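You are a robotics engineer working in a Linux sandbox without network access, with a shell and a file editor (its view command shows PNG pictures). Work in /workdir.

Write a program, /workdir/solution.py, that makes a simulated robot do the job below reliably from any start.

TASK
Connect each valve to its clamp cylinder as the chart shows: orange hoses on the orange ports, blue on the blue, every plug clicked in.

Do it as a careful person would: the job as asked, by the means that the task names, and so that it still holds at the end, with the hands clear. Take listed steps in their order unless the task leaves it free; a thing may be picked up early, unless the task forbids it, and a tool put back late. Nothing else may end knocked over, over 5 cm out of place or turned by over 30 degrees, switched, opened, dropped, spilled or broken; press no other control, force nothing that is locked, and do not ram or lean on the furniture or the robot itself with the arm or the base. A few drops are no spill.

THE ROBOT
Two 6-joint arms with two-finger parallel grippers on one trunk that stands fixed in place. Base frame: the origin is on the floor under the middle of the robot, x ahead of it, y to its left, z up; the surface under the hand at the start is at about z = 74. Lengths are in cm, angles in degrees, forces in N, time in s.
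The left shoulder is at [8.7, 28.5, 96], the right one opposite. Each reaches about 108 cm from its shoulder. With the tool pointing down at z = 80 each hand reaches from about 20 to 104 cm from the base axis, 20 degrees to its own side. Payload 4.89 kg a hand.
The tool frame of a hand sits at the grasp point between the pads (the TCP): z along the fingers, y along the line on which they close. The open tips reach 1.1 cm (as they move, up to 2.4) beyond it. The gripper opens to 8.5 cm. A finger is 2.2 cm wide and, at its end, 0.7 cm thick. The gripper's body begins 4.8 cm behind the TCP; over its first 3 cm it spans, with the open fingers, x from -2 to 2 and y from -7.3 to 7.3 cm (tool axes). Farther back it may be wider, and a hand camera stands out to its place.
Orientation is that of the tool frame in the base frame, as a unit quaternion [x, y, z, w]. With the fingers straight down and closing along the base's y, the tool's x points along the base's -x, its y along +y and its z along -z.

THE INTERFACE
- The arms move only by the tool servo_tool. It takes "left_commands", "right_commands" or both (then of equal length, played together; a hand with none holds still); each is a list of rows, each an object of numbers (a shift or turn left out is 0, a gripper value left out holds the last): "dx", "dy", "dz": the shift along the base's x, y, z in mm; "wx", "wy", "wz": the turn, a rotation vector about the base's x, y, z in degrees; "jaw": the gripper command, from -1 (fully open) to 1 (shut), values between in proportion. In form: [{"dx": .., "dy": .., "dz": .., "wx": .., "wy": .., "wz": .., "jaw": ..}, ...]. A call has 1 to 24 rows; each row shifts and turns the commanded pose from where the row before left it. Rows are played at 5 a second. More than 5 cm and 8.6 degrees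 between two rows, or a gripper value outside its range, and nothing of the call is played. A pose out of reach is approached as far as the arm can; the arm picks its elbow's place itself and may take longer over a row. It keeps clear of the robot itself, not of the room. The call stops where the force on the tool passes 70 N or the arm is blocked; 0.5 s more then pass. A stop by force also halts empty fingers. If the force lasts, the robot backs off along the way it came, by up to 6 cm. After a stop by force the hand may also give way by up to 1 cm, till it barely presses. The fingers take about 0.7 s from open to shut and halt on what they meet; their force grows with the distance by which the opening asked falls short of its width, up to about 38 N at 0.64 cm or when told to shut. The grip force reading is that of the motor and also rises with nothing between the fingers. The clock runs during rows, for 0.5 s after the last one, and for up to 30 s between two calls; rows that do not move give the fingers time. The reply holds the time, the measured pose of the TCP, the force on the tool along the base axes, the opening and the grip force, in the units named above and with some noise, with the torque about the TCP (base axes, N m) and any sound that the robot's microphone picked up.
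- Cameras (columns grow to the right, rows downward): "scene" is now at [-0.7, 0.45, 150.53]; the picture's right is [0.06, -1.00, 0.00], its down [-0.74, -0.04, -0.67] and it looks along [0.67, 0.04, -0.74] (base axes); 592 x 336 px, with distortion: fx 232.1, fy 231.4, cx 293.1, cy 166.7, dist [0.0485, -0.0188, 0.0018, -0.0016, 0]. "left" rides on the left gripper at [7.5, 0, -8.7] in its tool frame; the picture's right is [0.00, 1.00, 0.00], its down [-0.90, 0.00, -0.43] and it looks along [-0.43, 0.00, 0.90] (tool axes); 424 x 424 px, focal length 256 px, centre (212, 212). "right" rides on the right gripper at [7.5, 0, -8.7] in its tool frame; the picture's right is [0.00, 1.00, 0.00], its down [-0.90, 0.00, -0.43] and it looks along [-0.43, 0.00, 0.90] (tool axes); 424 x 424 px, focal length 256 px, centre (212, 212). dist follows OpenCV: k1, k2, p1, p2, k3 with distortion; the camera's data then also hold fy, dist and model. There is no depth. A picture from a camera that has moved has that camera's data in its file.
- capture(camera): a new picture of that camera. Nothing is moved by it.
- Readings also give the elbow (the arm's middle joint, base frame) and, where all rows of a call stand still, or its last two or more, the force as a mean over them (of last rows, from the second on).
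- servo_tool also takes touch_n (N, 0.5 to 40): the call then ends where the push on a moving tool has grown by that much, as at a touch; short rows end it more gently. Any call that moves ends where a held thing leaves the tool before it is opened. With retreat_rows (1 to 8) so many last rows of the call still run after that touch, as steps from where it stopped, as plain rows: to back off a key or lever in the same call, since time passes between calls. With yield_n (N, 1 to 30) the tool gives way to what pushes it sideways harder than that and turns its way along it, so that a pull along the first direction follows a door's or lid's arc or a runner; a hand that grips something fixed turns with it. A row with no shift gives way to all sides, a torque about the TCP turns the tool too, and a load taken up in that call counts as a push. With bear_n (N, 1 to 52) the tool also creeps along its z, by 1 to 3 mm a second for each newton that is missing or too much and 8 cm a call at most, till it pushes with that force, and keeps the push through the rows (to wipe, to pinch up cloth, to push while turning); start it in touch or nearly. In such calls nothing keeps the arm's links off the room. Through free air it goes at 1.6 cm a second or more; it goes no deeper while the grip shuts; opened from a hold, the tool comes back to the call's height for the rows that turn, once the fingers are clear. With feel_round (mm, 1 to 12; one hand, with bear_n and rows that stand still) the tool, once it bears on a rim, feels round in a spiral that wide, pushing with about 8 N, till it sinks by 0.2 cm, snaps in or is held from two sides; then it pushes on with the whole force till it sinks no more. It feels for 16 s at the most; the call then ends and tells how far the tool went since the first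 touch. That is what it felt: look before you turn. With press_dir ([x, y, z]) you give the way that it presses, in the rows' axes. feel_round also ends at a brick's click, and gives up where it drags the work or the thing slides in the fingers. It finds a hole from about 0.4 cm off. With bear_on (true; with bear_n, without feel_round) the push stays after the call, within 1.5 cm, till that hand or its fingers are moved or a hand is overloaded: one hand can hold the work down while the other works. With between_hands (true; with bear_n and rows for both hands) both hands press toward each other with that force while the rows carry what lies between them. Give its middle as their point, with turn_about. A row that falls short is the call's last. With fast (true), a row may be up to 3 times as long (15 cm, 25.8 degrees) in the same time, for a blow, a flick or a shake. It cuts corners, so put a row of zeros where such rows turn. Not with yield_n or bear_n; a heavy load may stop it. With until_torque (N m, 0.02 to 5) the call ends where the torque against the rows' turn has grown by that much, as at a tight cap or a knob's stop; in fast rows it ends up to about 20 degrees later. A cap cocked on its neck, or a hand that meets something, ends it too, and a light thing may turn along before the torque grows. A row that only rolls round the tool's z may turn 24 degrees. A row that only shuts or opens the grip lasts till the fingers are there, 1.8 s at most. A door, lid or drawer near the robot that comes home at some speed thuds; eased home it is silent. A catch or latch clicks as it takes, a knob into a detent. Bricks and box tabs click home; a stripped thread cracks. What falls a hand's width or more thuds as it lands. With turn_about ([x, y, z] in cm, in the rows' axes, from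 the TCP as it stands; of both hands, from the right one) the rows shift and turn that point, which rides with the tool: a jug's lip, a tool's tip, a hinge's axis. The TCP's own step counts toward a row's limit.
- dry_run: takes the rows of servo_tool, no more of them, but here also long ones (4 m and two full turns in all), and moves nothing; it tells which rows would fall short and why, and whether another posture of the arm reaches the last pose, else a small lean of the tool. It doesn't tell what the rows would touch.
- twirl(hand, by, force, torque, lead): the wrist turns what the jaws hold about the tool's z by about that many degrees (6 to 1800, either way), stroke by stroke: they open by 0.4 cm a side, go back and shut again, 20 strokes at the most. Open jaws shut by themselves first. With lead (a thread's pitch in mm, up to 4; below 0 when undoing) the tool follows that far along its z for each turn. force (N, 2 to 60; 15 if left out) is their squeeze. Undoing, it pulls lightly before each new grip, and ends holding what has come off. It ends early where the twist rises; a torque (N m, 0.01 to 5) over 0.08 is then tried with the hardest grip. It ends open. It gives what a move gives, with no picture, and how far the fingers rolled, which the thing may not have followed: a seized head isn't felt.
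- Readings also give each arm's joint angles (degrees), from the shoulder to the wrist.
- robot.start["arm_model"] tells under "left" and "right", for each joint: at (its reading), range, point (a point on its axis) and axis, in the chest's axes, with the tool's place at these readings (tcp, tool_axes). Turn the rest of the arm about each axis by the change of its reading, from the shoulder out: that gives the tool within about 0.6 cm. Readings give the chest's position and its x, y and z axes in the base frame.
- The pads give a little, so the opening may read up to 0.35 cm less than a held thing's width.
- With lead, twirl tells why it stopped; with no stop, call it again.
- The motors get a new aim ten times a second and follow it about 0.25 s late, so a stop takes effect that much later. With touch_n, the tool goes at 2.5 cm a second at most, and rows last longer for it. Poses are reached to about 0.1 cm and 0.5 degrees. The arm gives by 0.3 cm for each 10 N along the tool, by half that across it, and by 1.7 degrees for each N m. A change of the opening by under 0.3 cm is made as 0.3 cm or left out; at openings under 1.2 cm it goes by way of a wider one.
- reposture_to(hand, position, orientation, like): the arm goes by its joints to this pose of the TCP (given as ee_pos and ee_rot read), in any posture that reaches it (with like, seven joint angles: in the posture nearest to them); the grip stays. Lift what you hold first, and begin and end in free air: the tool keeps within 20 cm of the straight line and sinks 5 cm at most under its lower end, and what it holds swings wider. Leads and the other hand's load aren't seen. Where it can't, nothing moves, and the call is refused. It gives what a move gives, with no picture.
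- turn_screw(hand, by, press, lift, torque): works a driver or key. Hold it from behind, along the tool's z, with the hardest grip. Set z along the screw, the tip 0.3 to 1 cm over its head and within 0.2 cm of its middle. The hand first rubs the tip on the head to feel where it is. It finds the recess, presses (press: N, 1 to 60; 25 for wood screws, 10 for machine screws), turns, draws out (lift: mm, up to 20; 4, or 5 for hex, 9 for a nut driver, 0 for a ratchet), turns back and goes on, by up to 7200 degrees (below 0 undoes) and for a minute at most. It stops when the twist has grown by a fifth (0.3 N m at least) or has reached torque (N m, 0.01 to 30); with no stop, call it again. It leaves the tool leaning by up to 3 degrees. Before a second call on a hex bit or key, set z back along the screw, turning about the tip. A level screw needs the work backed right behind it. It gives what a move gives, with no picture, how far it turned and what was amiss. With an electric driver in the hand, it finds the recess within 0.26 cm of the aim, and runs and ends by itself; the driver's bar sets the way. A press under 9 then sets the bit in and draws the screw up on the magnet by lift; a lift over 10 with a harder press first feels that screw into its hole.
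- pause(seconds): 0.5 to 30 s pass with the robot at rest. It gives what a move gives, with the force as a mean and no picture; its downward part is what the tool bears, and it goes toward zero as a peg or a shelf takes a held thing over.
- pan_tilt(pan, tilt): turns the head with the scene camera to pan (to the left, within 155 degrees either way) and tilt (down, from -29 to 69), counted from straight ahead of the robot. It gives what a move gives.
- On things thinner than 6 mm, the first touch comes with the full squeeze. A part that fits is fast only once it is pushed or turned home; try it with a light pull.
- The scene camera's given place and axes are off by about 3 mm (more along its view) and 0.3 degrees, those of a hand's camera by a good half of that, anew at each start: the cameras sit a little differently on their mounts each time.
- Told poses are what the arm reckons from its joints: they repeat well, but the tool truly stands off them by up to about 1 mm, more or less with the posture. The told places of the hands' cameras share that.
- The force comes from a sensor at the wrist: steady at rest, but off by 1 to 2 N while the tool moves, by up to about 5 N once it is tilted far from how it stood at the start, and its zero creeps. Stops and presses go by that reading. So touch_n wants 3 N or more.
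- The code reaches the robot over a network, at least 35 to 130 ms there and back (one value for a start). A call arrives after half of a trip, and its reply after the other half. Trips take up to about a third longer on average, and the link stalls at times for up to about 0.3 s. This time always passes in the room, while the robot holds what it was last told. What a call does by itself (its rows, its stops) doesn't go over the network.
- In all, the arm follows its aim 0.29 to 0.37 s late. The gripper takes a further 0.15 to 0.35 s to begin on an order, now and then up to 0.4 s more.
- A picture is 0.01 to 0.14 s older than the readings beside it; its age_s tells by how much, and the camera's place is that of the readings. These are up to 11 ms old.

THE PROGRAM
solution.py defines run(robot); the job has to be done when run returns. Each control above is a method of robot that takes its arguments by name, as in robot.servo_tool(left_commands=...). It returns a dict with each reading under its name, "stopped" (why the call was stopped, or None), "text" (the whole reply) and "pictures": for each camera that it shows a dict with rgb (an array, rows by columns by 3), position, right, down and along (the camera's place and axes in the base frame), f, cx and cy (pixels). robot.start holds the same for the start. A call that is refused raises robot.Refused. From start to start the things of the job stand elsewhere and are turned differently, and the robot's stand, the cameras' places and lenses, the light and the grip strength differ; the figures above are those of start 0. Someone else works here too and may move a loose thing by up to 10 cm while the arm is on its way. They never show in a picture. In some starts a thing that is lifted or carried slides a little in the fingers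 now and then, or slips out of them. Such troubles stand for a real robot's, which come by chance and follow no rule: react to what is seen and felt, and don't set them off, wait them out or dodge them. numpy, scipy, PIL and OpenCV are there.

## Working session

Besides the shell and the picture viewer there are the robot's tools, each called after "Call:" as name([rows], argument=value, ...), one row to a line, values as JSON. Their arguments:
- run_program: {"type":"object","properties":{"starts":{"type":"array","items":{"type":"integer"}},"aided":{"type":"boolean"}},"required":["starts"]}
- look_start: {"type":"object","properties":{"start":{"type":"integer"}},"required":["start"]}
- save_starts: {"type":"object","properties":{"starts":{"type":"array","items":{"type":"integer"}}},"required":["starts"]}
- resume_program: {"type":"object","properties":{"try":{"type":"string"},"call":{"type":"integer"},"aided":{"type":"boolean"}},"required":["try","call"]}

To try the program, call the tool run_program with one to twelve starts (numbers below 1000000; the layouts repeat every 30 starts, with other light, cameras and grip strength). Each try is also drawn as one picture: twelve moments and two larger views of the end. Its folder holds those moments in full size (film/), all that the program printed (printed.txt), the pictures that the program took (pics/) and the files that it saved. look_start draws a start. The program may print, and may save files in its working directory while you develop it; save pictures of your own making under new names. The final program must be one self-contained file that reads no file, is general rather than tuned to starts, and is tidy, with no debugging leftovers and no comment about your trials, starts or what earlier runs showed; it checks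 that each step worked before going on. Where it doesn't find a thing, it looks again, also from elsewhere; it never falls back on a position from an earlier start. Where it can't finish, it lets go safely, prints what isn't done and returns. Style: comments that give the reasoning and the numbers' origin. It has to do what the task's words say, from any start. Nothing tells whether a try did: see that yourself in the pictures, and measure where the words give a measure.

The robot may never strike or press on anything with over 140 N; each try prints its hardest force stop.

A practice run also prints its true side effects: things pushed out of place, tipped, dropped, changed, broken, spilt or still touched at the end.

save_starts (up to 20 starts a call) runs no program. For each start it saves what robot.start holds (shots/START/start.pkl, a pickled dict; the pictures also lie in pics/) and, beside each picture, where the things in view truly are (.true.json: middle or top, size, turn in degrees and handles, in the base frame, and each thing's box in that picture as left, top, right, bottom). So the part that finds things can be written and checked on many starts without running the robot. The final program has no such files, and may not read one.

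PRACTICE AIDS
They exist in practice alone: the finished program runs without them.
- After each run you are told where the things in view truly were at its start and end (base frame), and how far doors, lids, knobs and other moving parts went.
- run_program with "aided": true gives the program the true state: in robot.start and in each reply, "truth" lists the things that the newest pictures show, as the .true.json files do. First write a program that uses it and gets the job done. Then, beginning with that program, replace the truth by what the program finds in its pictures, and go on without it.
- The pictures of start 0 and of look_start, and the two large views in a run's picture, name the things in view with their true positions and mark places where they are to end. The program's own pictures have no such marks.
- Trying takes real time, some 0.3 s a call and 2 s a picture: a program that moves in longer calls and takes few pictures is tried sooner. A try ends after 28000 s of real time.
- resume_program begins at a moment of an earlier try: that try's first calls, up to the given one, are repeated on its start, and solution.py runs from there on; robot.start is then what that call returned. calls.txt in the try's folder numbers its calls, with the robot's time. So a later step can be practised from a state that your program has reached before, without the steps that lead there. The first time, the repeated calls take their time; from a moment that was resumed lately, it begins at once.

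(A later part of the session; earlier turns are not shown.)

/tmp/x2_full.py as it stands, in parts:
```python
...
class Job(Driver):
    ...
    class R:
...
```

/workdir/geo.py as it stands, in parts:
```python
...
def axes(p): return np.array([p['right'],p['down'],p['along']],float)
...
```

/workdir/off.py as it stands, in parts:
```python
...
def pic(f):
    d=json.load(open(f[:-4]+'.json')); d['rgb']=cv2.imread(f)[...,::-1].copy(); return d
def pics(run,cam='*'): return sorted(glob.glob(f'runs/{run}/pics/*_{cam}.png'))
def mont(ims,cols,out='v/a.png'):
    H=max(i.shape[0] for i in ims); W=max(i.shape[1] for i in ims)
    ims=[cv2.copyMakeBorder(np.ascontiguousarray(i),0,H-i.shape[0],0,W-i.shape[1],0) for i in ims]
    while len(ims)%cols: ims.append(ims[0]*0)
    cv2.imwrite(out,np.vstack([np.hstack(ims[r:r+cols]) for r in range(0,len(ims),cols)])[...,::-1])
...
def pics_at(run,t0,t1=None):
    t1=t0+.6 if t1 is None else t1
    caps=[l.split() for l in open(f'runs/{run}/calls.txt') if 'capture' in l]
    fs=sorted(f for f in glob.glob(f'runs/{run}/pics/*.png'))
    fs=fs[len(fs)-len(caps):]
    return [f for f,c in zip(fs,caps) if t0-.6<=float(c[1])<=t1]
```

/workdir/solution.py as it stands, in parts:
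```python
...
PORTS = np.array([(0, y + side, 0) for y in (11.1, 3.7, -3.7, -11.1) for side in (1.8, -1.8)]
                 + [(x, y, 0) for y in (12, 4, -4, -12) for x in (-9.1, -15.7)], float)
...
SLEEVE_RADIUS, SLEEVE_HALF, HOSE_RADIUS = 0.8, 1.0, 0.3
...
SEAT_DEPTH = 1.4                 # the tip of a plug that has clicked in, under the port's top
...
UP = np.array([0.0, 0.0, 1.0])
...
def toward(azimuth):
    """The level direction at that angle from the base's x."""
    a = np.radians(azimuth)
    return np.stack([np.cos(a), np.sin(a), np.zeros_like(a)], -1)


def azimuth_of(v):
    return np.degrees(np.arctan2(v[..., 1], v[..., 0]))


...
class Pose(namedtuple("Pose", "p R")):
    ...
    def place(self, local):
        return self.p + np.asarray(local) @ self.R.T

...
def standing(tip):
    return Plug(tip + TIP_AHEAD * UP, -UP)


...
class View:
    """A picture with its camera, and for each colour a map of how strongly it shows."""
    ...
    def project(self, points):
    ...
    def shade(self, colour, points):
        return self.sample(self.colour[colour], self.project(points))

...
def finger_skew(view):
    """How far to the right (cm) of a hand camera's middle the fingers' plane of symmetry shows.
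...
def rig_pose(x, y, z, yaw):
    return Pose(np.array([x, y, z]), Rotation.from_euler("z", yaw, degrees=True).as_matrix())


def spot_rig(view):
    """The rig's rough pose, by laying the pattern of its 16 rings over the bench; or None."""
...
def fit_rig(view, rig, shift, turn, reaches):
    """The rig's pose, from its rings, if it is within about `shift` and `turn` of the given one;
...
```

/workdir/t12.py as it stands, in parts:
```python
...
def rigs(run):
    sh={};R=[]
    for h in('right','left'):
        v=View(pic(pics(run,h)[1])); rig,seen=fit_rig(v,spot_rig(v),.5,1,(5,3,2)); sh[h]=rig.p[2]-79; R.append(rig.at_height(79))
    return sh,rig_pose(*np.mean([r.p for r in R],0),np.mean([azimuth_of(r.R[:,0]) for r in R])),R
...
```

Call:
run_program(starts=[49,51,53,54,56,58,59,52,50,41,32,42])

```text
start 49: the program ran to its end; ended at 1005 s after 596 calls; force stops 0; side effects: none; picture: runs/035_start49/film.png
truly, at the start (base frame, cm): orange air hose middle [60.1, -27.1, 74.4]; orange hose plug middle [52.0, -19.2, 74.8], turned 34.0 degrees; orange hose plug middle [55.8, -16.7, 74.8], turned 34.0 degrees; blue air hose middle [59.8, 34.1, 74.4]; blue hose plug middle [54.3, 24.3, 74.8], turned 163.0 degrees; blue hose plug middle [58.7, 22.9, 74.8], turned 163.0 degrees; orange air hose middle [67.1, 43.1, 74.4]; orange hose plug middle [68.0, 31.9, 74.8], turned -164.0 degrees; orange hose plug middle [72.4, 33.2, 74.8], turned -164.0 degrees; blue air hose middle [69.3, -27.4, 74.4]; blue hose plug middle [66.6, -16.5, 74.8], turned 2.0 degrees; blue hose plug middle [71.2, -16.3, 74.8], turned 2.0 degrees; orange air hose middle [82.3, -33.2, 74.5]; orange hose plug middle [76.1, -23.6, 74.8], turned 20.0 degrees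; orange hose plug middle [81.6, -22.0, 74.8], turned 17.0 degrees; blue air hose middle [80.3, 44.1, 74.4]
truly, at the end (base frame, cm): orange air hose middle [79.8, 13.8, 90.9]; orange hose plug middle [84.9, 10.5, 80.1], turned 136.0 degrees; orange hose plug middle [75.8, 17.0, 80.1], turned 135.0 degrees; blue air hose middle [76.6, -3.9, 90.4]; blue hose plug middle [84.9, -0.5, 80.1], turned 0.0 degrees; blue hose plug middle [69.2, -7.0, 80.1], turned 61.0 degrees; orange air hose middle [79.9, -0.4, 90.1]; orange hose plug middle [84.9, 3.1, 80.1], turned 1.0 degrees; orange hose plug middle [75.8, -7.0, 80.1], turned 75.0 degrees; blue air hose middle [77.2, 12.2, 90.2]; blue hose plug middle [84.9, 6.9, 80.2], turned 135.0 degrees; blue hose plug middle [69.2, 17.0, 80.1], turned 172.0 degrees; orange air hose middle [80.8, 3.2, 90.4]; orange hose plug middle [84.9, -4.3, 80.1], turned 180.0 degrees; orange hose plug middle [75.8, 9.0, 80.1], turned 162.0 degrees; blue air hose middle [78.3, 6.6, 89.8]
The chart shows V1 to C3, V2 to C1, V3 to C4, V4 to C2
All eight hoses are on, every plug clicked in.
done 8 sounds []

start 51: the program ran to its end; ended at 929 s after 498 calls; force stops 0; side effects: none; picture: runs/035_start51/film.png
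truly, at the start (base frame, cm): orange air hose middle [45.7, -25.4, 74.4]; orange hose plug middle [47.9, -14.4, 74.8], turned -23.0 degrees; orange hose plug middle [52.2, -16.2, 74.8], turned -23.0 degrees; blue air hose middle [56.1, 28.3, 74.4]; blue hose plug middle [47.5, 21.1, 74.8], turned 142.0 degrees; blue hose plug middle [51.1, 18.2, 74.8], turned 142.0 degrees; orange air hose middle [64.8, 34.7, 74.4]; orange hose plug middle [61.8, 24.0, 74.8], turned 175.0 degrees; orange hose plug middle [64.9, 23.5, 74.8], turned 171.0 degrees; blue air hose middle [63.4, -34.7, 74.4]; blue hose plug middle [62.2, -23.5, 74.8], turned -6.0 degrees; blue hose plug middle [66.8, -24.0, 74.8], turned -6.0 degrees; orange air hose middle [71.9, -35.2, 74.4]; orange hose plug middle [71.2, -24.0, 74.8], turned -8.0 degrees; orange hose plug middle [75.7, -24.6, 74.8], turned -8.0 degrees; blue air hose middle [77.3, 38.7, 74.8]
truly, at the end (base frame, cm): orange air hose middle [75.7, 9.4, 90.9]; orange hose plug middle [79.9, 5.5, 80.1], turned 165.0 degrees; orange hose plug middle [70.8, 12.0, 80.1], turned 129.0 degrees; blue air hose middle [73.0, 1.5, 89.8]; blue hose plug middle [79.9, 9.2, 80.2], turned 46.0 degrees; blue hose plug middle [64.2, -4.0, 80.1], turned 19.0 degrees; orange air hose middle [74.8, -5.5, 90.5]; orange hose plug middle [79.9, -1.9, 80.1], turned 11.0 degrees; orange hose plug middle [70.8, -12.0, 80.1], turned 76.0 degrees; blue air hose middle [73.2, 8.3, 90.0]; blue hose plug middle [79.9, 1.9, 80.1], turned 165.0 degrees; blue hose plug middle [64.2, 12.0, 80.1], turned 90.0 degrees; orange air hose middle [76.6, 4.1, 90.0]; orange hose plug middle [79.9, 12.9, 80.1], turned -143.0 degrees; orange hose plug middle [70.8, -3.9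, 80.2], turned 166.0 degrees; blue air hose middle [71.9, -5.1, 89.3]
The chart shows V1 to C3, V2 to C1, V3 to C4, V4 to C2
Trouble: the plug is not where it should be
All eight hoses are on, every plug clicked in.
done 8 sounds []

start 53: the program ran to its end; ended at 2113 s after 1214 calls; force stops 0; side effects: none; picture: runs/035_start53/film.png
truly, at the start (base frame, cm): orange air hose middle [54.9, -38.1, 74.4]; orange hose plug middle [54.4, -26.9, 74.8], turned -9.0 degrees; orange hose plug middle [59.0, -27.6, 74.8], turned -9.0 degrees; blue air hose middle [48.1, 25.9, 74.4]; blue hose plug middle [48.2, 14.7, 74.8], turned -167.0 degrees; blue hose plug middle [52.7, 15.7, 74.8], turned -167.0 degrees; orange air hose middle [67.0, 27.7, 74.4]; orange hose plug middle [68.2, 16.6, 74.8], turned -162.0 degrees; orange hose plug middle [72.6, 18.0, 74.8], turned -162.0 degrees; blue air hose middle [67.9, -38.5, 74.4]; blue hose plug middle [68.7, -27.3, 74.8], turned -16.0 degrees; blue hose plug middle [73.1, -28.6, 74.8], turned -16.0 degrees; orange air hose middle [79.6, -37.6, 74.4]; orange hose plug middle [77.8, -26.5, 74.8], turned -3.0 degrees; orange hose plug middle [82.4, -26.7, 74.8], turned -3.0 degrees; blue air hose middle [78.5, 32.5, 74.4]
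truly, at the end (base frame, cm): orange air hose middle [81.3, -6.4, 90.2]; orange hose plug middle [84.9, -14.3, 80.1], turned -180.0 degrees; orange hose plug middle [75.8, -1.0, 80.1], turned 128.0 degrees; blue air hose middle [78.5, -1.9, 86.8]; blue hose plug middle [84.9, 4.2, 80.3], turned 10.0 degrees; orange air hose middle [81.3, -1.1, 90.1]; orange hose plug middle [84.9, 7.9, 80.1], turned 31.0 degrees; orange hose plug middle [75.8, -9.0, 80.1], turned 74.0 degrees; blue air hose middle [76.5, -9.9, 89.5]; blue hose plug middle [69.3, -1.0, 80.2], turned 156.0 degrees; orange air hose middle [79.6, -10.4, 90.6]; blue air hose middle [73.2, -13.9, 87.0]; blue hose plug middle [84.8, -10.5, 80.2], turned 0.0 degrees; blue hose plug middle [62.6, -19.2, 77.0], turned 18.0 degrees; orange air hose middle [79.1, 3.1, 90.6]; orange hose plug middle [84.9, 0.5, 80.1], turned -44.0 degrees
The chart shows V1 to C3, V2 to C1, V3 to C4, V4 to C2
Trouble: the plug did not click in
Trouble: the plug slipped out of the left hand
Trouble: the plug slipped out of the right hand
Trouble: the plug slipped out of the left hand
Trouble: the hose is not where it should be
Trouble: the hose is not where it should be
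Trouble: the hose is not where it should be
Trouble: the hose is not where it should be
Trouble: the hose is not where it should be
Trouble: the hose is not where it should be
Trouble: the hose is not where it should be
Trouble: the hose is not where it should be
Trouble: the hose is not where it should be
Trouble: the hose is not where it should be
Trouble: the hose is not where it should be
Trouble: the hose is not where it should be
Trouble: the hose is not where it should be
Trouble: the hose is not where it should be
Trouble: the hose is not where it should be
Not connected: blue V1 to C3, blue V2 to C1, blue V3 to C4, blue V4 to C2
done 4 sounds ['thud', 'thud', 'thud']

start 54: the program ran to its end; ended at 843 s after 461 calls; force stops 0; side effects: none; picture: runs/035_start54/film.png
truly, at the start (base frame, cm): orange air hose middle [38.8, -18.2, 74.4]; orange hose plug middle [42.2, -7.5, 74.8], turned -29.0 degrees; orange hose plug middle [46.2, -9.7, 74.8], turned -29.0 degrees; blue air hose middle [39.1, 25.0, 74.4]; blue hose plug middle [41.4, 14.0, 74.8], turned -156.0 degrees; blue hose plug middle [45.6, 15.8, 74.8], turned -156.0 degrees; orange air hose middle [65.2, 38.5, 74.4]; orange hose plug middle [63.1, 27.5, 74.8], turned -179.0 degrees; orange hose plug middle [67.7, 27.5, 74.8], turned -179.0 degrees; blue air hose middle [54.5, -28.0, 74.4]; blue hose plug middle [53.2, -16.8, 74.8], turned -6.0 degrees; blue hose plug middle [57.8, -17.3, 74.8], turned -5.0 degrees; orange air hose middle [74.4, -33.5, 74.4]; orange hose plug middle [70.6, -22.9, 74.8], turned 8.0 degrees; orange hose plug middle [75.2, -22.3, 74.8], turned 8.0 degrees; blue air hose middle [75.8, 39.4, 74.4]
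truly, at the end (base frame, cm): orange air hose middle [75.3, -0.6, 90.6]; orange hose plug middle [70.8, -7.0, 80.2], turned 76.0 degrees; orange hose plug middle [79.9, 3.1, 80.1], turned 11.0 degrees; blue air hose middle [72.0, 0.0, 89.4]; blue hose plug middle [64.2, 9.0, 80.1], turned 169.0 degrees; blue hose plug middle [79.9, -7.9, 80.1], turned 93.0 degrees; orange air hose middle [76.6, 8.6, 90.0]; orange hose plug middle [79.9, 17.8, 80.2], turned 30.0 degrees; orange hose plug middle [70.8, 1.0, 80.1], turned 78.0 degrees; blue air hose middle [72.3, 12.2, 90.2]; blue hose plug middle [79.9, 6.9, 80.1], turned 134.0 degrees; blue hose plug middle [64.2, 17.0, 80.1], turned 162.0 degrees; orange air hose middle [74.5, 12.8, 90.8]; orange hose plug middle [79.9, 10.5, 80.1], turned 135.0 degrees; orange hose plug middle [70.8, 17.0, 80.1], turned 133.0 degrees; blue air hose middle [73.4, 6.5, 89.7]
The chart shows V1 to C3, V2 to C1, V3 to C4, V4 to C2
Trouble: the plug did not click in
All eight hoses are on, every plug clicked in.
done 8 sounds []

start 56: the program ran to its end; ended at 864 s after 472 calls; force stops 0; side effects: none; picture: runs/035_start56/film.png
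truly, at the start (base frame, cm): orange air hose middle [51.3, -31.9, 74.4]; orange hose plug middle [47.5, -21.3, 74.8], turned 8.0 degrees; orange hose plug middle [52.0, -20.7, 74.8], turned 8.0 degrees; blue air hose middle [43.6, 32.5, 74.4]; blue hose plug middle [44.7, 21.3, 74.8], turned -162.0 degrees; blue hose plug middle [49.1, 22.7, 74.8], turned -162.0 degrees; orange air hose middle [55.8, 32.8, 74.4]; orange hose plug middle [55.5, 21.5, 74.8], turned -170.0 degrees; orange hose plug middle [60.0, 22.4, 74.8], turned -170.0 degrees; blue air hose middle [60.4, -37.1, 74.4]; blue hose plug middle [58.5, -26.1, 74.8], turned -2.0 degrees; blue hose plug middle [63.1, -26.2, 74.8], turned -2.0 degrees; orange air hose middle [66.7, -30.6, 74.4]; orange hose plug middle [65.0, -19.5, 74.8], turned -4.0 degrees; orange hose plug middle [69.6, -19.7, 74.8], turned -3.0 degrees; blue air hose middle [64.2, 33.0, 74.4]
truly, at the end (base frame, cm): orange air hose middle [70.3, -5.4, 90.5]; orange hose plug middle [74.9, -1.9, 80.1], turned -164.0 degrees; orange hose plug middle [65.8, -12.0, 80.1], turned -106.0 degrees; blue air hose middle [68.5, 1.5, 89.7]; blue hose plug middle [74.9, 9.3, 80.1], turned 16.0 degrees; blue hose plug middle [59.2, -4.0, 80.1], turned 70.0 degrees; orange air hose middle [71.7, 3.6, 90.0]; orange hose plug middle [74.9, 12.9, 80.1], turned 31.0 degrees; orange hose plug middle [65.8, -4.0, 80.1], turned 76.0 degrees; blue air hose middle [66.0, -8.7, 90.3]; blue hose plug middle [74.9, -5.5, 80.1], turned -165.0 degrees; blue hose plug middle [59.2, -12.0, 80.1], turned -169.0 degrees; orange air hose middle [69.4, 8.1, 90.8]; orange hose plug middle [74.9, 5.5, 80.1], turned 134.0 degrees; orange hose plug middle [65.8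, 12.0, 80.1], turned 156.0 degrees; blue air hose middle [67.2, -4.8, 89.4]
The chart shows V1 to C3, V2 to C1, V3 to C4, V4 to C2
Trouble: the plug is not where it should be
All eight hoses are on, every plug clicked in.
done 8 sounds []

start 58: the program ran to its end; ended at 1825 s after 1114 calls; force stops 0; side effects: none; picture: runs/035_start58/film.png
truly, at the start (base frame, cm): orange air hose middle [40.9, -30.5, 74.4]; orange hose plug middle [42.3, -19.4, 74.8], turned -19.0 degrees; orange hose plug middle [46.7, -20.9, 74.8], turned -19.0 degrees; blue air hose middle [49.6, 32.2, 74.4]; blue hose plug middle [43.9, 22.7, 74.8], turned 162.0 degrees; blue hose plug middle [47.8, 21.1, 74.8], turned 160.0 degrees; orange air hose middle [67.9, 30.7, 75.2]; orange hose plug middle [61.1, 22.2, 74.9], turned -47.0 degrees; orange hose plug middle [63.2, 21.1, 74.9], turned -18.0 degrees; blue air hose middle [51.1, -31.8, 74.4]; blue hose plug middle [52.1, -20.6, 74.8], turned -17.0 degrees; blue hose plug middle [56.5, -22.0, 74.8], turned -17.0 degrees; orange air hose middle [59.8, -32.5, 74.4]; orange hose plug middle [61.1, -21.3, 74.8], turned -19.0 degrees; orange hose plug middle [65.5, -22.8, 74.8], turned -18.0 degrees; blue air hose middle [70.8, 30.9, 74.4]
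truly, at the end (base frame, cm): orange air hose middle [70.7, -5.4, 90.4]; orange hose plug middle [65.8, -12.0, 80.1], turned 75.0 degrees; orange hose plug middle [74.9, -1.9, 80.1], turned 18.0 degrees; blue air hose middle [68.5, 1.2, 89.7]; blue hose plug middle [74.9, 9.2, 80.2], turned 15.0 degrees; blue hose plug middle [59.2, -4.0, 80.1], turned 65.0 degrees; orange air hose middle [69.8, -3.3, 90.4]; orange hose plug middle [74.9, -9.3, 80.1], turned -89.0 degrees; orange hose plug middle [65.9, 4.0, 80.2], turned 91.0 degrees; blue air hose middle [66.2, -8.6, 90.3]; blue hose plug middle [74.9, -5.5, 80.1], turned -165.0 degrees; blue hose plug middle [59.2, -12.0, 80.1], turned -166.0 degrees; orange air hose middle [69.8, 8.8, 90.9]; orange hose plug middle [74.9, 5.5, 80.2], turned 136.0 degrees; orange hose plug middle [65.8, 12.0, 80.1], turned 157.0 degrees; blue air hose middle [67.4, -4.6, 89.5]
The chart shows V1 to C3, V2 to C1, V3 to C4, V4 to C2
Trouble: the plug is not where it should be
Trouble: the hose is not where it should be
All eight hoses are on, every plug clicked in.
done 8 sounds []

start 59: the program ran to its end; ended at 1957 s after 1178 calls; force stops 0; side effects: none; picture: runs/035_start59/film.png
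truly, at the start (base frame, cm): orange air hose middle [65.3, -29.5, 74.4]; orange hose plug middle [56.0, -22.9, 74.8], turned 42.0 degrees; orange hose plug middle [60.9, -18.9, 74.8], turned 35.0 degrees; blue air hose middle [54.3, 34.1, 74.4]; blue hose plug middle [49.3, 24.0, 74.8], turned 165.0 degrees; blue hose plug middle [53.7, 22.9, 74.8], turned 165.0 degrees; orange air hose middle [65.1, 41.3, 74.4]; orange hose plug middle [61.5, 30.6, 74.8], turned 173.0 degrees; orange hose plug middle [66.1, 30.1, 74.8], turned 173.0 degrees; blue air hose middle [68.0, -8.7, 78.6]; blue hose plug middle [70.0, -19.7, 75.0], turned 21.0 degrees; blue hose plug middle [77.7, -14.7, 75.2], turned 37.0 degrees; orange air hose middle [84.1, -30.2, 74.4]; orange hose plug middle [77.7, -21.0, 74.8], turned 23.0 degrees; orange hose plug middle [81.9, -19.2, 74.8], turned 23.0 degrees; blue air hose middle [84.1, 40.5, 74.4]
truly, at the end (base frame, cm): orange air hose middle [79.8, 2.7, 90.4]; orange hose plug middle [84.9, -4.3, 80.1], turned 179.0 degrees; orange hose plug middle [75.8, 9.0, 80.1], turned 178.0 degrees; blue air hose middle [77.5, -4.6, 90.4]; blue hose plug middle [84.9, -0.5, 80.1], turned -4.0 degrees; blue hose plug middle [69.2, -7.0, 80.1], turned 61.0 degrees; orange air hose middle [80.9, 9.5, 90.1]; orange hose plug middle [84.9, 17.9, 80.1], turned 30.0 degrees; blue air hose middle [78.1, 7.7, 89.7]; blue hose plug middle [69.2, 1.0, 80.1], turned 44.0 degrees; blue hose plug middle [84.9, 14.3, 80.1], turned 46.0 degrees; orange air hose middle [79.6, -1.4, 90.7]; orange hose plug middle [75.8, -7.0, 80.1], turned -109.0 degrees; blue air hose middle [76.8, 9.7, 89.8]; blue hose plug middle [84.9, 6.9, 80.1], turned -2.0 degrees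; blue hose plug middle [69.3, 17.0, 80.1], turned 46.0 degrees
The chart shows V1 to C3, V2 to C1, V3 to C4, V4 to C2
Trouble: the plug is not where it should be
Trouble: the plug is not where it should be
Trouble: the plug is not where it should be
Trouble: the hose is not where it should be
Trouble: the hose is not where it should be
Trouble: the hose is not where it should be
Trouble: the hose is not where it should be
Trouble: the hose is not where it should be
Trouble: the hose is not where it should be
Trouble: the hose is not where it should be
Trouble: the hose is not where it should be
Trouble: the hose is not where it should be
Trouble: the hose is not where it should be
Trouble: the hose is not where it should be
Trouble: the hose is not where it should be
Trouble: the hose is not where it should be
Trouble: the hose is not where it should be
Trouble: the hose is not where it should be
Trouble: the hose is not where it should be
Trouble: the hose is not where it should be
Trouble: the hose is not where it should be
Not connected: blue V4 to C2
done 7 sounds []

start 52: the program ran to its end; ended at 879 s after 455 calls; force stops 0; side effects: none; picture: runs/035_start52/film.png
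truly, at the start (base frame, cm): orange air hose middle [45.9, -31.8, 74.4]; orange hose plug middle [46.8, -20.6, 74.8], turned -16.0 degrees; orange hose plug middle [51.2, -21.9, 74.8], turned -16.0 degrees; blue air hose middle [50.4, 33.0, 74.6]; blue hose plug middle [44.1, 23.8, 74.8], turned 157.0 degrees; blue hose plug middle [47.2, 22.3, 74.9], turned 153.0 degrees; orange air hose middle [55.0, 31.3, 74.7]; orange hose plug middle [57.4, 20.3, 74.8], turned -156.0 degrees; orange hose plug middle [61.4, 22.2, 74.8], turned -157.0 degrees; blue air hose middle [62.0, -35.5, 74.4]; blue hose plug middle [63.0, -24.3, 74.8], turned -17.0 degrees; blue hose plug middle [67.4, -25.6, 74.8], turned -17.0 degrees; orange air hose middle [74.6, -31.2, 74.4]; orange hose plug middle [72.1, -20.2, 74.8], turned 1.0 degrees; orange hose plug middle [76.7, -20.1, 74.8], turned 1.0 degrees; blue air hose middle [77.9, 30.6, 74.4]
truly, at the end (base frame, cm): orange air hose middle [75.5, 4.2, 90.2]; orange hose plug middle [79.9, 12.9, 80.1], turned -147.0 degrees; orange hose plug middle [70.8, -4.0, 80.1], turned 166.0 degrees; blue air hose middle [71.6, -8.9, 90.4]; blue hose plug middle [79.9, -5.5, 80.1], turned 12.0 degrees; blue hose plug middle [64.2, -12.0, 80.1], turned 60.0 degrees; orange air hose middle [75.0, -6.0, 90.1]; orange hose plug middle [79.9, -1.9, 80.1], turned -1.0 degrees; orange hose plug middle [70.8, -12.0, 80.1], turned 68.0 degrees; blue air hose middle [72.0, 5.0, 85.6]; blue hose plug middle [79.9, 1.9, 80.1], turned 135.0 degrees; blue hose plug middle [64.2, 12.0, 80.1], turned 165.0 degrees; orange air hose middle [74.9, -1.9, 90.4]; orange hose plug middle [79.9, -9.3, 80.1], turned 180.0 degrees; orange hose plug middle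 [70.8, 4.0, 80.1], turned 153.0 degrees; blue air hose middle [73.3, 2.3, 89.6]
The chart shows V1 to C3, V2 to C1, V3 to C4, V4 to C2
Trouble: the plug is not where it should be
All eight hoses are on, every plug clicked in.
done 8 sounds []

start 50: the program ran to its end; ended at 1193 s after 686 calls; force stops 0; side effects: none; picture: runs/035_start50/film.png
truly, at the start (base frame, cm): orange air hose middle [42.0, -23.0, 74.4]; orange hose plug middle [43.2, -11.8, 74.8], turned -18.0 degrees; orange hose plug middle [47.6, -13.3, 74.8], turned -18.0 degrees; blue air hose middle [56.6, 41.4, 74.4]; blue hose plug middle [54.4, 30.4, 74.8], turned -180.0 degrees; blue hose plug middle [59.0, 30.5, 74.8], turned -180.0 degrees; orange air hose middle [63.8, 41.5, 74.4]; orange hose plug middle [63.3, 30.3, 74.8], turned -171.0 degrees; orange hose plug middle [67.8, 31.0, 74.8], turned -171.0 degrees; blue air hose middle [56.5, -28.1, 75.2]; blue hose plug middle [51.1, -19.0, 74.9], turned -140.0 degrees; blue hose plug middle [53.1, -17.7, 74.9], turned -170.0 degrees; orange air hose middle [62.5, -26.0, 74.4]; orange hose plug middle [63.2, -14.6, 74.8], turned -15.0 degrees; orange hose plug middle [67.9, -16.3, 74.8], turned -15.0 degrees; blue air hose middle [72.0, 43.6, 74.4]
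truly, at the end (base frame, cm): orange air hose middle [75.4, 14.0, 90.9]; orange hose plug middle [79.9, 10.5, 80.1], turned 165.0 degrees; orange hose plug middle [70.8, 17.0, 80.1], turned 132.0 degrees; blue air hose middle [71.6, -2.7, 89.9]; blue hose plug middle [79.9, -0.5, 80.1], turned 14.0 degrees; blue hose plug middle [64.2, -7.0, 80.1], turned 60.0 degrees; orange air hose middle [76.5, 8.8, 90.1]; orange hose plug middle [79.9, 17.9, 80.1], turned 31.0 degrees; orange hose plug middle [70.8, 1.0, 80.1], turned 81.0 degrees; blue air hose middle [71.6, 0.8, 89.5]; blue hose plug middle [64.2, 9.0, 80.1], turned -8.0 degrees; blue hose plug middle [79.9, -7.9, 80.1], turned 150.0 degrees; orange air hose middle [74.0, 2.3, 90.3]; orange hose plug middle [70.8, 9.0, 80.1], turned -49.0 degrees; orange hose plug middle [79.9, -4.3, 80.1], turned -180.0 degrees; blue air hose middle [72.9, 6.6, 89.8]
The chart shows V1 to C3, V2 to C1, V3 to C4, V4 to C2
Trouble: the plug is not where it should be
Trouble: the plug is not where it should be
Trouble: the plug is not where it should be
All eight hoses are on, every plug clicked in.
done 8 sounds []

start 41: the program ran to its end; ended at 1031 s after 574 calls; force stops 0; side effects: none; picture: runs/035_start41/film.png
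truly, at the start (base frame, cm): orange air hose middle [50.8, -15.4, 74.4]; orange hose plug middle [42.7, -7.6, 74.8], turned 34.0 degrees; orange hose plug middle [46.5, -5.0, 74.8], turned 34.0 degrees; blue air hose middle [42.6, 29.6, 74.4]; blue hose plug middle [43.4, 18.4, 74.8], turned -164.0 degrees; blue hose plug middle [47.8, 19.6, 74.8], turned -164.0 degrees; orange air hose middle [57.4, 36.0, 74.4]; orange hose plug middle [55.9, 24.9, 74.8], turned -176.0 degrees; orange hose plug middle [60.5, 25.2, 74.8], turned -176.0 degrees; blue air hose middle [57.8, -26.1, 74.6]; blue hose plug middle [52.3, -16.2, 74.9], turned 18.0 degrees; blue hose plug middle [57.0, -14.8, 74.8], turned 15.0 degrees; orange air hose middle [74.6, -27.6, 74.4]; orange hose plug middle [71.4, -16.8, 74.8], turned 5.0 degrees; orange hose plug middle [76.0, -16.4, 74.8], turned 5.0 degrees; blue air hose middle [78.2, 36.3, 74.4]
truly, at the end (base frame, cm): orange air hose middle [74.3, 2.4, 90.5]; orange hose plug middle [79.9, -4.3, 80.1], turned 90.0 degrees; orange hose plug middle [70.8, 9.0, 80.1], turned 179.0 degrees; blue air hose middle [72.3, 8.5, 86.4]; blue hose plug middle [79.9, 6.9, 80.1], turned -49.0 degrees; blue hose plug middle [64.3, 16.9, 80.2], turned 31.0 degrees; orange air hose middle [76.5, 8.8, 90.0]; orange hose plug middle [79.9, 17.9, 80.1], turned 30.0 degrees; orange hose plug middle [70.8, 1.0, 80.1], turned 75.0 degrees; blue air hose middle [71.8, -4.8, 90.2]; blue hose plug middle [64.2, -7.0, 80.1], turned -28.0 degrees; blue hose plug middle [79.9, -0.5, 80.1], turned 15.0 degrees; orange air hose middle [74.2, 0.3, 90.2]; orange hose plug middle [79.9, 3.1, 80.1], turned -165.0 degrees; orange hose plug middle [70.8, -7.0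, 80.1], turned -93.0 degrees; blue air hose middle [72.9, 7.0, 89.9]
The chart shows V1 to C3, V2 to C1, V3 to C4, V4 to C2
Trouble: the plug did not click in
Trouble: the plug is not where it should be
All eight hoses are on, every plug clicked in.
done 8 sounds []

start 32: the program ran to its end; ended at 1090 s after 582 calls; force stops 0; side effects: none; picture: runs/035_start32/film.png
truly, at the start (base frame, cm): orange air hose middle [54.2, -31.0, 74.4]; orange hose plug middle [52.9, -19.9, 74.8], turned -5.0 degrees; orange hose plug middle [57.5, -20.3, 74.8], turned -5.0 degrees; blue air hose middle [51.8, 34.6, 74.4]; blue hose plug middle [48.4, 23.9, 74.8], turned 174.0 degrees; blue hose plug middle [53.0, 23.4, 74.8], turned 174.0 degrees; orange air hose middle [65.7, 30.6, 74.4]; orange hose plug middle [59.6, 21.1, 74.8], turned 159.0 degrees; orange hose plug middle [63.9, 19.5, 74.8], turned 159.0 degrees; blue air hose middle [66.7, -39.1, 74.4]; blue hose plug middle [63.7, -28.3, 74.8], turned 4.0 degrees; blue hose plug middle [68.3, -28.0, 74.8], turned 4.0 degrees; orange air hose middle [71.7, -31.1, 74.4]; orange hose plug middle [70.5, -19.6, 74.8], turned -18.0 degrees; orange hose plug middle [74.9, -21.1, 74.8], turned -18.0 degrees; blue air hose middle [73.4, 34.7, 74.4]
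truly, at the end (base frame, cm): orange air hose middle [75.5, -2.1, 90.5]; orange hose plug middle [79.9, -9.2, 80.1], turned 179.0 degrees; orange hose plug middle [70.8, 4.0, 80.1], turned 173.0 degrees; blue air hose middle [72.3, -9.5, 90.4]; blue hose plug middle [79.9, -5.5, 80.1], turned 10.0 degrees; blue hose plug middle [64.3, -12.0, 80.2], turned 60.0 degrees; orange air hose middle [73.8, -6.8, 90.6]; orange hose plug middle [79.9, -1.9, 80.1], turned 13.0 degrees; orange hose plug middle [70.8, -12.0, 80.1], turned 75.0 degrees; blue air hose middle [73.0, 8.2, 90.1]; blue hose plug middle [79.9, 2.0, 80.2], turned 165.0 degrees; blue hose plug middle [64.2, 12.0, 80.1], turned 112.0 degrees; orange air hose middle [74.0, 8.6, 90.7]; orange hose plug middle [79.9, 5.5, 80.1], turned 165.0 degrees; orange hose plug middle [70.8, 12.0, 80.1], turned -175.0 degrees; blue air hose middle [73.0, 1.6, 89.7]
The chart shows V1 to C3, V2 to C1, V3 to C4, V4 to C2
Trouble: the plug is not where it should be
Trouble: the plug is not where it should be
Trouble: the plug is not where it should be
All eight hoses are on, every plug clicked in.
done 8 sounds []

start 42: the program ran to its end; ended at 1150 s after 657 calls; force stops 0; side effects: none; picture: runs/035_start42/film.png
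truly, at the start (base frame, cm): orange air hose middle [51.9, -42.1, 74.4]; orange hose plug middle [46.8, -32.0, 74.8], turned 15.0 degrees; orange hose plug middle [51.2, -30.8, 74.8], turned 15.0 degrees; blue air hose middle [38.1, 16.1, 74.4]; blue hose plug middle [36.2, 5.0, 74.8], turned -178.0 degrees; blue hose plug middle [40.8, 5.2, 74.8], turned -178.0 degrees; orange air hose middle [64.1, 19.2, 74.9]; orange hose plug middle [56.1, 11.7, 74.8], turned 144.0 degrees; orange hose plug middle [58.0, 9.9, 74.8], turned 136.0 degrees; blue air hose middle [59.8, -47.5, 74.8]; blue hose plug middle [57.0, -37.2, 75.0], turned -157.0 degrees; blue hose plug middle [59.7, -36.7, 74.8], turned 173.0 degrees; orange air hose middle [69.5, -44.0, 74.4]; orange hose plug middle [70.4, -32.7, 74.8], turned -16.0 degrees; orange hose plug middle [74.4, -34.0, 74.8], turned -13.0 degrees; blue air hose middle [67.0, 22.5, 74.4]
truly, at the end (base frame, cm): orange air hose middle [69.6, -2.1, 90.8]; orange hose plug middle [74.9, -4.5, 80.1], turned 135.0 degrees; orange hose plug middle [65.8, 2.0, 80.1], turned 129.0 degrees; blue air hose middle [67.2, -2.7, 90.2]; blue hose plug middle [59.2, 2.0, 80.1], turned 155.0 degrees; blue hose plug middle [74.9, -8.1, 80.2], turned 136.0 degrees; orange air hose middle [70.4, -12.4, 90.6]; orange hose plug middle [65.9, -6.0, 80.1], turned 90.0 degrees; orange hose plug middle [74.9, -19.3, 80.1], turned 133.0 degrees; blue air hose middle [66.0, -15.4, 89.0]; blue hose plug middle [74.9, -22.9, 80.1], turned -30.0 degrees; blue hose plug middle [59.3, -6.0, 80.1], turned 164.0 degrees; orange air hose middle [69.4, -15.6, 90.6]; orange hose plug middle [74.9, -11.9, 80.2], turned -150.0 degrees; orange hose plug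 middle [65.8, -22.0, 80.1], turned -114.0 degrees; blue air hose middle [67.3, -18.2, 90.0]
The chart shows V1 to C3, V2 to C1, V3 to C4, V4 to C2
Trouble: the plug is not where it should be
Trouble: the plug is not where it should be
All eight hoses are on, every plug clicked in.
done 8 sounds []
```

```bash
cd /workdir; ./lf 035_start53 380 1150 190 | grep -v -E "hover|bear_n|let_go|recover| search| pick"
```

```text
 381.7 SEAT right slant40 [ 0.08 -0. -1.51]
 397.8 -> (Pick(0.1,Loose(Plug[ 77.73 -26.94 74.79][0.05 1. 0.01],0,side1,w1,x0),right,Grasp(0.0,slant36,[-0.57 0. 1.89],2.9)),[2])
 407.6 right t5} | None | F [-2.9 -0.5 0.9] tcp [ 77.69 -28.2 76.41]
 408.9 grip right Plug[-0.5 0. 1.88][0.59 0. 0.81] gap 1.61 32N off [ 0.01 -0.09 0.08] axis [ 0.04 1. -0.03]
 421.1 hand_over 
 421.1 -> ((270,180,90,0.14),[1],Plug[48.17 -4.85 86. ][ 0.16 -0. -0.99])
 439.2 left t5} | None | F [1.1 1.7 1. ] tcp [47.86 -2.01 87.44]
 440.9 grip left Plug[-0.1 0. 1.56][0.64 0. 0.77] gap 1.65 31N off [-0.13 1.79 0.28] axis [ 0.16 0.02 -0.99]
 440.9 connect 
 449.0 plug_in right (4,270,0) port off [ 0.05 -0.41 -0.14]
 454.5 right t19} | r16 touch | F [-2.7 -2.9 1.7] tip [ 0.02 -2.42 -1.07]
 458.0 right t30} | r14 touch | snap F [-3. -0.5 3.3] tip [ 0.03 -2.31 -1.59]
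 460.2 SEAT right slant36 [-0.01 -0.01 -1.45]
 460.2 plug_in left (14,165,0) port off [ 0.03 -0.28 0.15]
 465.4 left t19} | r16 touch | F [-0.7 -0.2 2.6] tip [ -9.14 -12.26 -0.74]
 469.1 left t30} | r16 touch | snap F [-1.3 -0.1 3.5] tip [ -9.06 -12.31 -1.19]
 471.3 SEAT left slant40 [-0.02 0.03 -1.34]
 488.0 -> (Pick(0.1,Loose(Plug[81.84 22.86 74.79][ 0.14 -0.99 0.01],1,side1,w1,x0),left,Grasp(0.0,slant36,[-0.57 0. 1.89],3.1)),[2])
 497.7 left t5} | None | F [1.5 2.4 1.1] tcp [81.51 23.85 76.34]
 499.3 grip left Plug[-0.65 0. 1.96][ 0.59 -0. 0.81] gap 1.61 32N off [-0.17 -0.2 -0.14] axis [ 0.14 -0.99 0. ]
 511.5 hand_over 
 511.5 -> ((90,360,270,0.13),[1],Plug[55.67 -4.85 86. ][-0.16 0. -0.99])
 529.2 right t5} | None | F [-1.9 -1.1 0.2] tcp [55.93 -6.8 86.88]
 530.8 grip right Plug[-0.1 0. 1.58][ 0.64 -0. 0.77] gap 1.61 32N off [ 0.08 -0.84 -0.24] axis [-0.16 0.01 -0.99]
 530.8 connect 
 540.5 plug_in left (15,150,0) port off [ 0.01 -0.28 0.12]
 546.0 left t19} | r17 touch | F [ 2. -1.6 3.2] tip [-15.57 -12.38 -0.76]
 549.6 left t30} | r15 touch | snap F [-1.5 0.4 2.9] tip [-15.54 -12.35 -1.21]
 551.8 SEAT left slant36 [-0.17 -0.02 -1.33]
 551.8 plug_in right (5,270,4) port off [ 0.02 -0.36 -0.22]
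 556.9 right t19} | r15 touch | F [-4.8 -0.7 2.6] tip [-0.01 -5.91 -1.07]
 560.2 right t30} | r14 touch | snap F [-4.9 -0.3 3.4] tip [ 0.01 -5.85 -1.47]
 562.4 SEAT right slant40 [-0.01 -0.01 -1.25]
 578.3 -> (Pick(0.7,Loose(Plug[ 54.25 -27.42 74.79][0.15 0.99 0. ],0,side1,w1,x0),right,Grasp(0.0,slant36,[-0.57 0. 1.89],3.2)),[2])
 588.3 right t5} | None | F [-3. -0.2 0.3] tcp [ 54.17 -28.6 76.34]
 589.8 grip right Plug[-0.55 -0. 1.86][ 0.59 -0. 0.81] gap 1.61 32N off [0.11 0.07 0.08] axis [0.16 0.99 0.06]
 602.2 hand_over 
 602.2 -> ((225,135,135,0.68),[1],Plug[49.27 -2.2 86. ][ 0.11 -0.11 -0.99])
 622.4 left t5} | None | F [1.3 1.2 0.6] tcp [54.09 1.13 81.46]
 623.9 grip left Plug[-0.1 -0. 1.58][0.64 0. 0.77] gap 1.65 32N off [ 5.45 2.39 -5.65] axis [-0.12 -0.15 -0.98]
 623.9 connect 
 633.7 plug_in right (6,270,0) port off [ 0.02 -0.42 -0.26]
 639.2 right t19} | r16 touch | snap F [-0.7 0.6 -5.8] tip [-0.04 -9.76 -1.52]
 641.4 SEAT right slant36 [ 0.03 -0.04 -1.36]
 641.4 plug_in left (10,180,4) port off [ 0.11 -0.19 0.16]
 646.5 left t19} | r16 touch | F [-2.1 -0.1 4.5] tip [-9.06 3.75 -0.72]
 650.3 left t30} | r15 touch | snap F [-1.9 0.2 4. ] tip [-8.98 3.72 -1.16]
 652.5 SEAT left slant40 [-0.01 0.09 -1.31]
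 668.4 -> (Pick(0.2,Loose(Plug[ 68.48 -27.81 74.79][0.23 0.97 0. ],1,side1,w1,x0),right,Grasp(0.0,slant36,[-0.57 0. 1.89],3.2)),[2])
 677.8 right t5} | None | F [-2.5 0. 0.6] tcp [ 68.3 -28.99 76.63]
 679.2 grip right Plug[-0.57 0. 1.91][ 0.59 -0. 0.81] gap 1.61 32N off [ 0.07 -0.09 0.21] axis [ 0.22 0.97 -0.05]
 691.4 hand_over 
 691.4 -> ((225,135,135,0.24),[1],Plug[49.27 -2.2 86. ][ 0.11 -0.11 -0.99])
 707.6 left t5} | None | F [1.1 1.8 1.5] tcp [50.82 1.09 86.88]
 709.3 grip left Plug[-0.1 -0. 1.58][0.64 0. 0.77] gap 1.65 31N off [2.51 2.29 0.13] axis [ 0.19 -0.25 -0.95]
 709.3 connect 
 717.1 plug_in right (7,240,0) port off [-0.06 -0.43 -0.29]
 721.6 right t19} | r11 touch | F [-2.2 1. 1.9] tip [ 0.02 -13.2 -0.23]
 727.3 right t19} | r13 touch | F [-1.4 2.5 0.9] tip [ 0.18 -12.87 -0.65]
 731.0 right t30} | r15 touch | F [-5.2 0.4 1.7] tip [ 0.24 -12.86 -1.42]
 734.9 right wig | None | F [-8.9 1.9 30.2] tip [ 0.32 -12.66 -1.59]
 735.8 TROUBLE in plug_in : the plug did not click in
 745.1 hand_over 
 745.1 -> ((90,270,270,0.12),[2],Plug[51.92 -8.6 86. ][ 0. 0.16 -0.99])
 763.2 right t5} | None | F [-1.9 -0.6 -0.3] tcp [ 51.53 -10.8 84.31]
 764.5 grip right Plug[-0.11 -0. 1.59][0.64 0. 0.77] gap 1.65 32N off [-0.34 -0.98 -2.72] axis [ 0.05 0.11 -0.99]
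 764.5 connect 
 773.4 plug_in right (7,270,0) port off [-0. -0.44 -0.26]
 778.9 right t19} | r15 touch | F [-2.2 1.2 2.2] tip [ -0.06 -13.29 -1.17]
 781.6 right t30} | r11 touch | F [-2.9 0.7 3. ] tip [ -0.06 -13.28 -1.22]
 785.5 right wig | None | snap F [-10.9 2.7 30.9] tip [ -0.04 -13.18 -1.95]
 788.6 SEAT right slant40 [-0.15 -0.06 -1.7 ]
 788.6 plug_in left (11,165,0) port off [ 0.05 -0.15 0.17]
 792.5 left t19} | r10 touch | F [ 1.9 -0.3 2.7] tip [-15.62 3.77 0.35]
 798.2 left t19} | r13 touch | F [ 3.9 -3. 1.5] tip [-15.14 3.65 -0.24]
 801.1 left t30} | r12 touch | F [ 1.3 -3.3 2.7] tip [-15.17 3.67 -0.31]
 805.0 left wig | None | snap F [-3.7 0.2 23.9] tip [-15.39 3.7 -1.05]
 808.1 SEAT left slant40 [-0.28 0.06 -1.21]
 822.8 inspect
 860.3 INSPECT unseen {11, 3, 5, 7}
 860.3 unplug 
 876.0 left t12} | None | F [0.8 1.2 1.6] tcp [68.31 8.04 81.89]
 879.6 left {} | None | pop F [ 1.4 1.3 -0.1] tip [-15.69 11.94 0.92]
 902.0 inspect
 939.5 INSPECT unseen set()
 939.5 unplug 
 955.1 right t12} | None | F [-2.4 -0.2 0.3] tcp [ 68.48 -17.58 81.96]
 958.7 right {} | None | pop F [-2. 0.3 -0.4] tip [-15.72 -11.97 0.88]
 979.9 inspect
1017.8 INSPECT unseen {1}
1017.8 unplug 
1033.4 left t12} | None | F [-0.2 0.7 2.3] tcp [68.43 -7.95 82.02]
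1036.8 left {} | None | pop F [1. 0.8 0.6] tip [-15.67 -4.01 0.92]
1057.2 inspect
1091.1 INSPECT unseen set()
1140.3 -> (None,[12])
1140.3 draw_out 
1149.9 TROUBLE in draw_out : the hose is not where it should be
```

View /workdir/runs/035_start53/film.png

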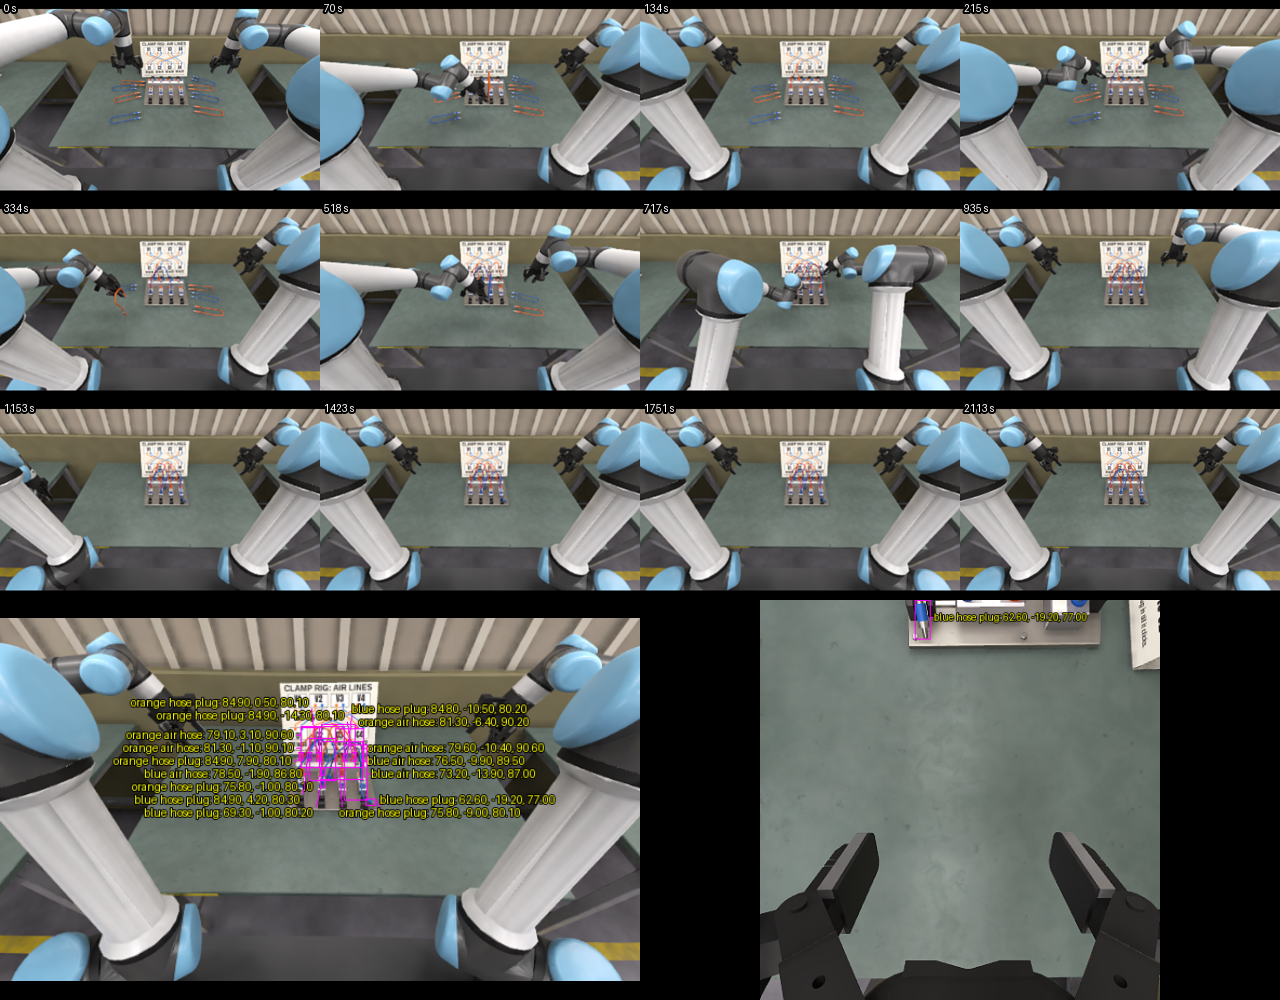

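```bash
cd /workdir && cat > t29.py <<'E'
from off import *
from solution import *
run='035_start53'
sh={};rigs=[]
for h in('right','left'):
    v=View(pic(pics(run,h)[1])); k=finger_skew(v); v.position-=k*v.axes[0]; r=fit_rig(v,spot_rig(v),.5,1,(5,3,2))[0]; sh[h]=np.array([float(-k),0,float(r.p[2]-79)]); rigs.append(np.r_[r.p[:2],79,azimuth_of(r.R[:,0])])
print(rigs,sh); rig=rig_pose(*np.mean(rigs,0)); ims=[]
for f in pics_at(run,823,860):
    v=View(pic(f)); h='left' if 'left' in f else 'right'; v.position+=sh[h]@v.axes
    im=cv2.resize(v.rgb.astype(np.uint8),None,fx=3,fy=3,interpolation=cv2.INTER_CUBIC); row=[]
    for port in range(16):
        centre = standing(rig.place(PORTS[port]) - SEAT_DEPTH * UP).centre
        rim = SLEEVE_RADIUS * toward(azimuth_of(v.position - centre) + np.array([-30, 0, 30]))
        points = centre + rim[:, None] + np.array([-0.6, 0, 0.6])[:, None] * UP
        row.append(v.shade(port%2,points).min())
        for p in v.project(points).reshape(-1,2): cv2.circle(im,tuple(((p+.5)*3).round().astype(int).tolist()),1,(0,255,0),-1)
    print(f[-14:],np.array(row)); ims.append(im[150:750,250:1050])
mont([ims[i] for i in (0,2,4,6)],2)
E
python t29.py
```

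```text
[array([84.89, -4.76, 79.  ,  0.28]), array([84.95, -4.61, 79.  ,  0.29])] {'right': array([-0.25,  0.  ,  0.38]), 'left': array([ 0.09,  0.  , -0.14])}
/1170_left.png [0. 0. 0. 0. 0. 0. 0. 0. 0. 0. 0. 0. 0. 0. 0. 0.]
1173_right.png [0. 0. 0. 0. 0. 0. 0. 0. 0. 0. 0. 0. 0. 0. 0. 0.]
/1176_left.png [0. 0. 0. 0. 0. 0. 0. 0. 0. 0. 0. 0. 0. 0. 0. 0.]
1179_right.png [0. 0. 0. 0. 0. 0. 0. 0. 0. 0. 0. 0. 0. 0. 0. 0.]
/1183_left.png [ 0.29  0.17  0.33  0.22  0.    0.    0.    0.    0.3  -0.02  0.09  0.22  0.    0.    0.    0.  ]
1186_right.png [ 0.    0.    0.    0.    0.43  0.3   0.43  0.28  0.    0.    0.    0.    0.43 -0.02  0.38 -0.03]
/1191_left.png [0. 0. 0. 0. 0. 0. 0. 0. 0. 0. 0. 0. 0. 0. 0. 0.]
/1198_left.png [0. 0. 0. 0. 0. 0. 0. 0. 0. 0. 0. 0. 0. 0. 0. 0.]
```

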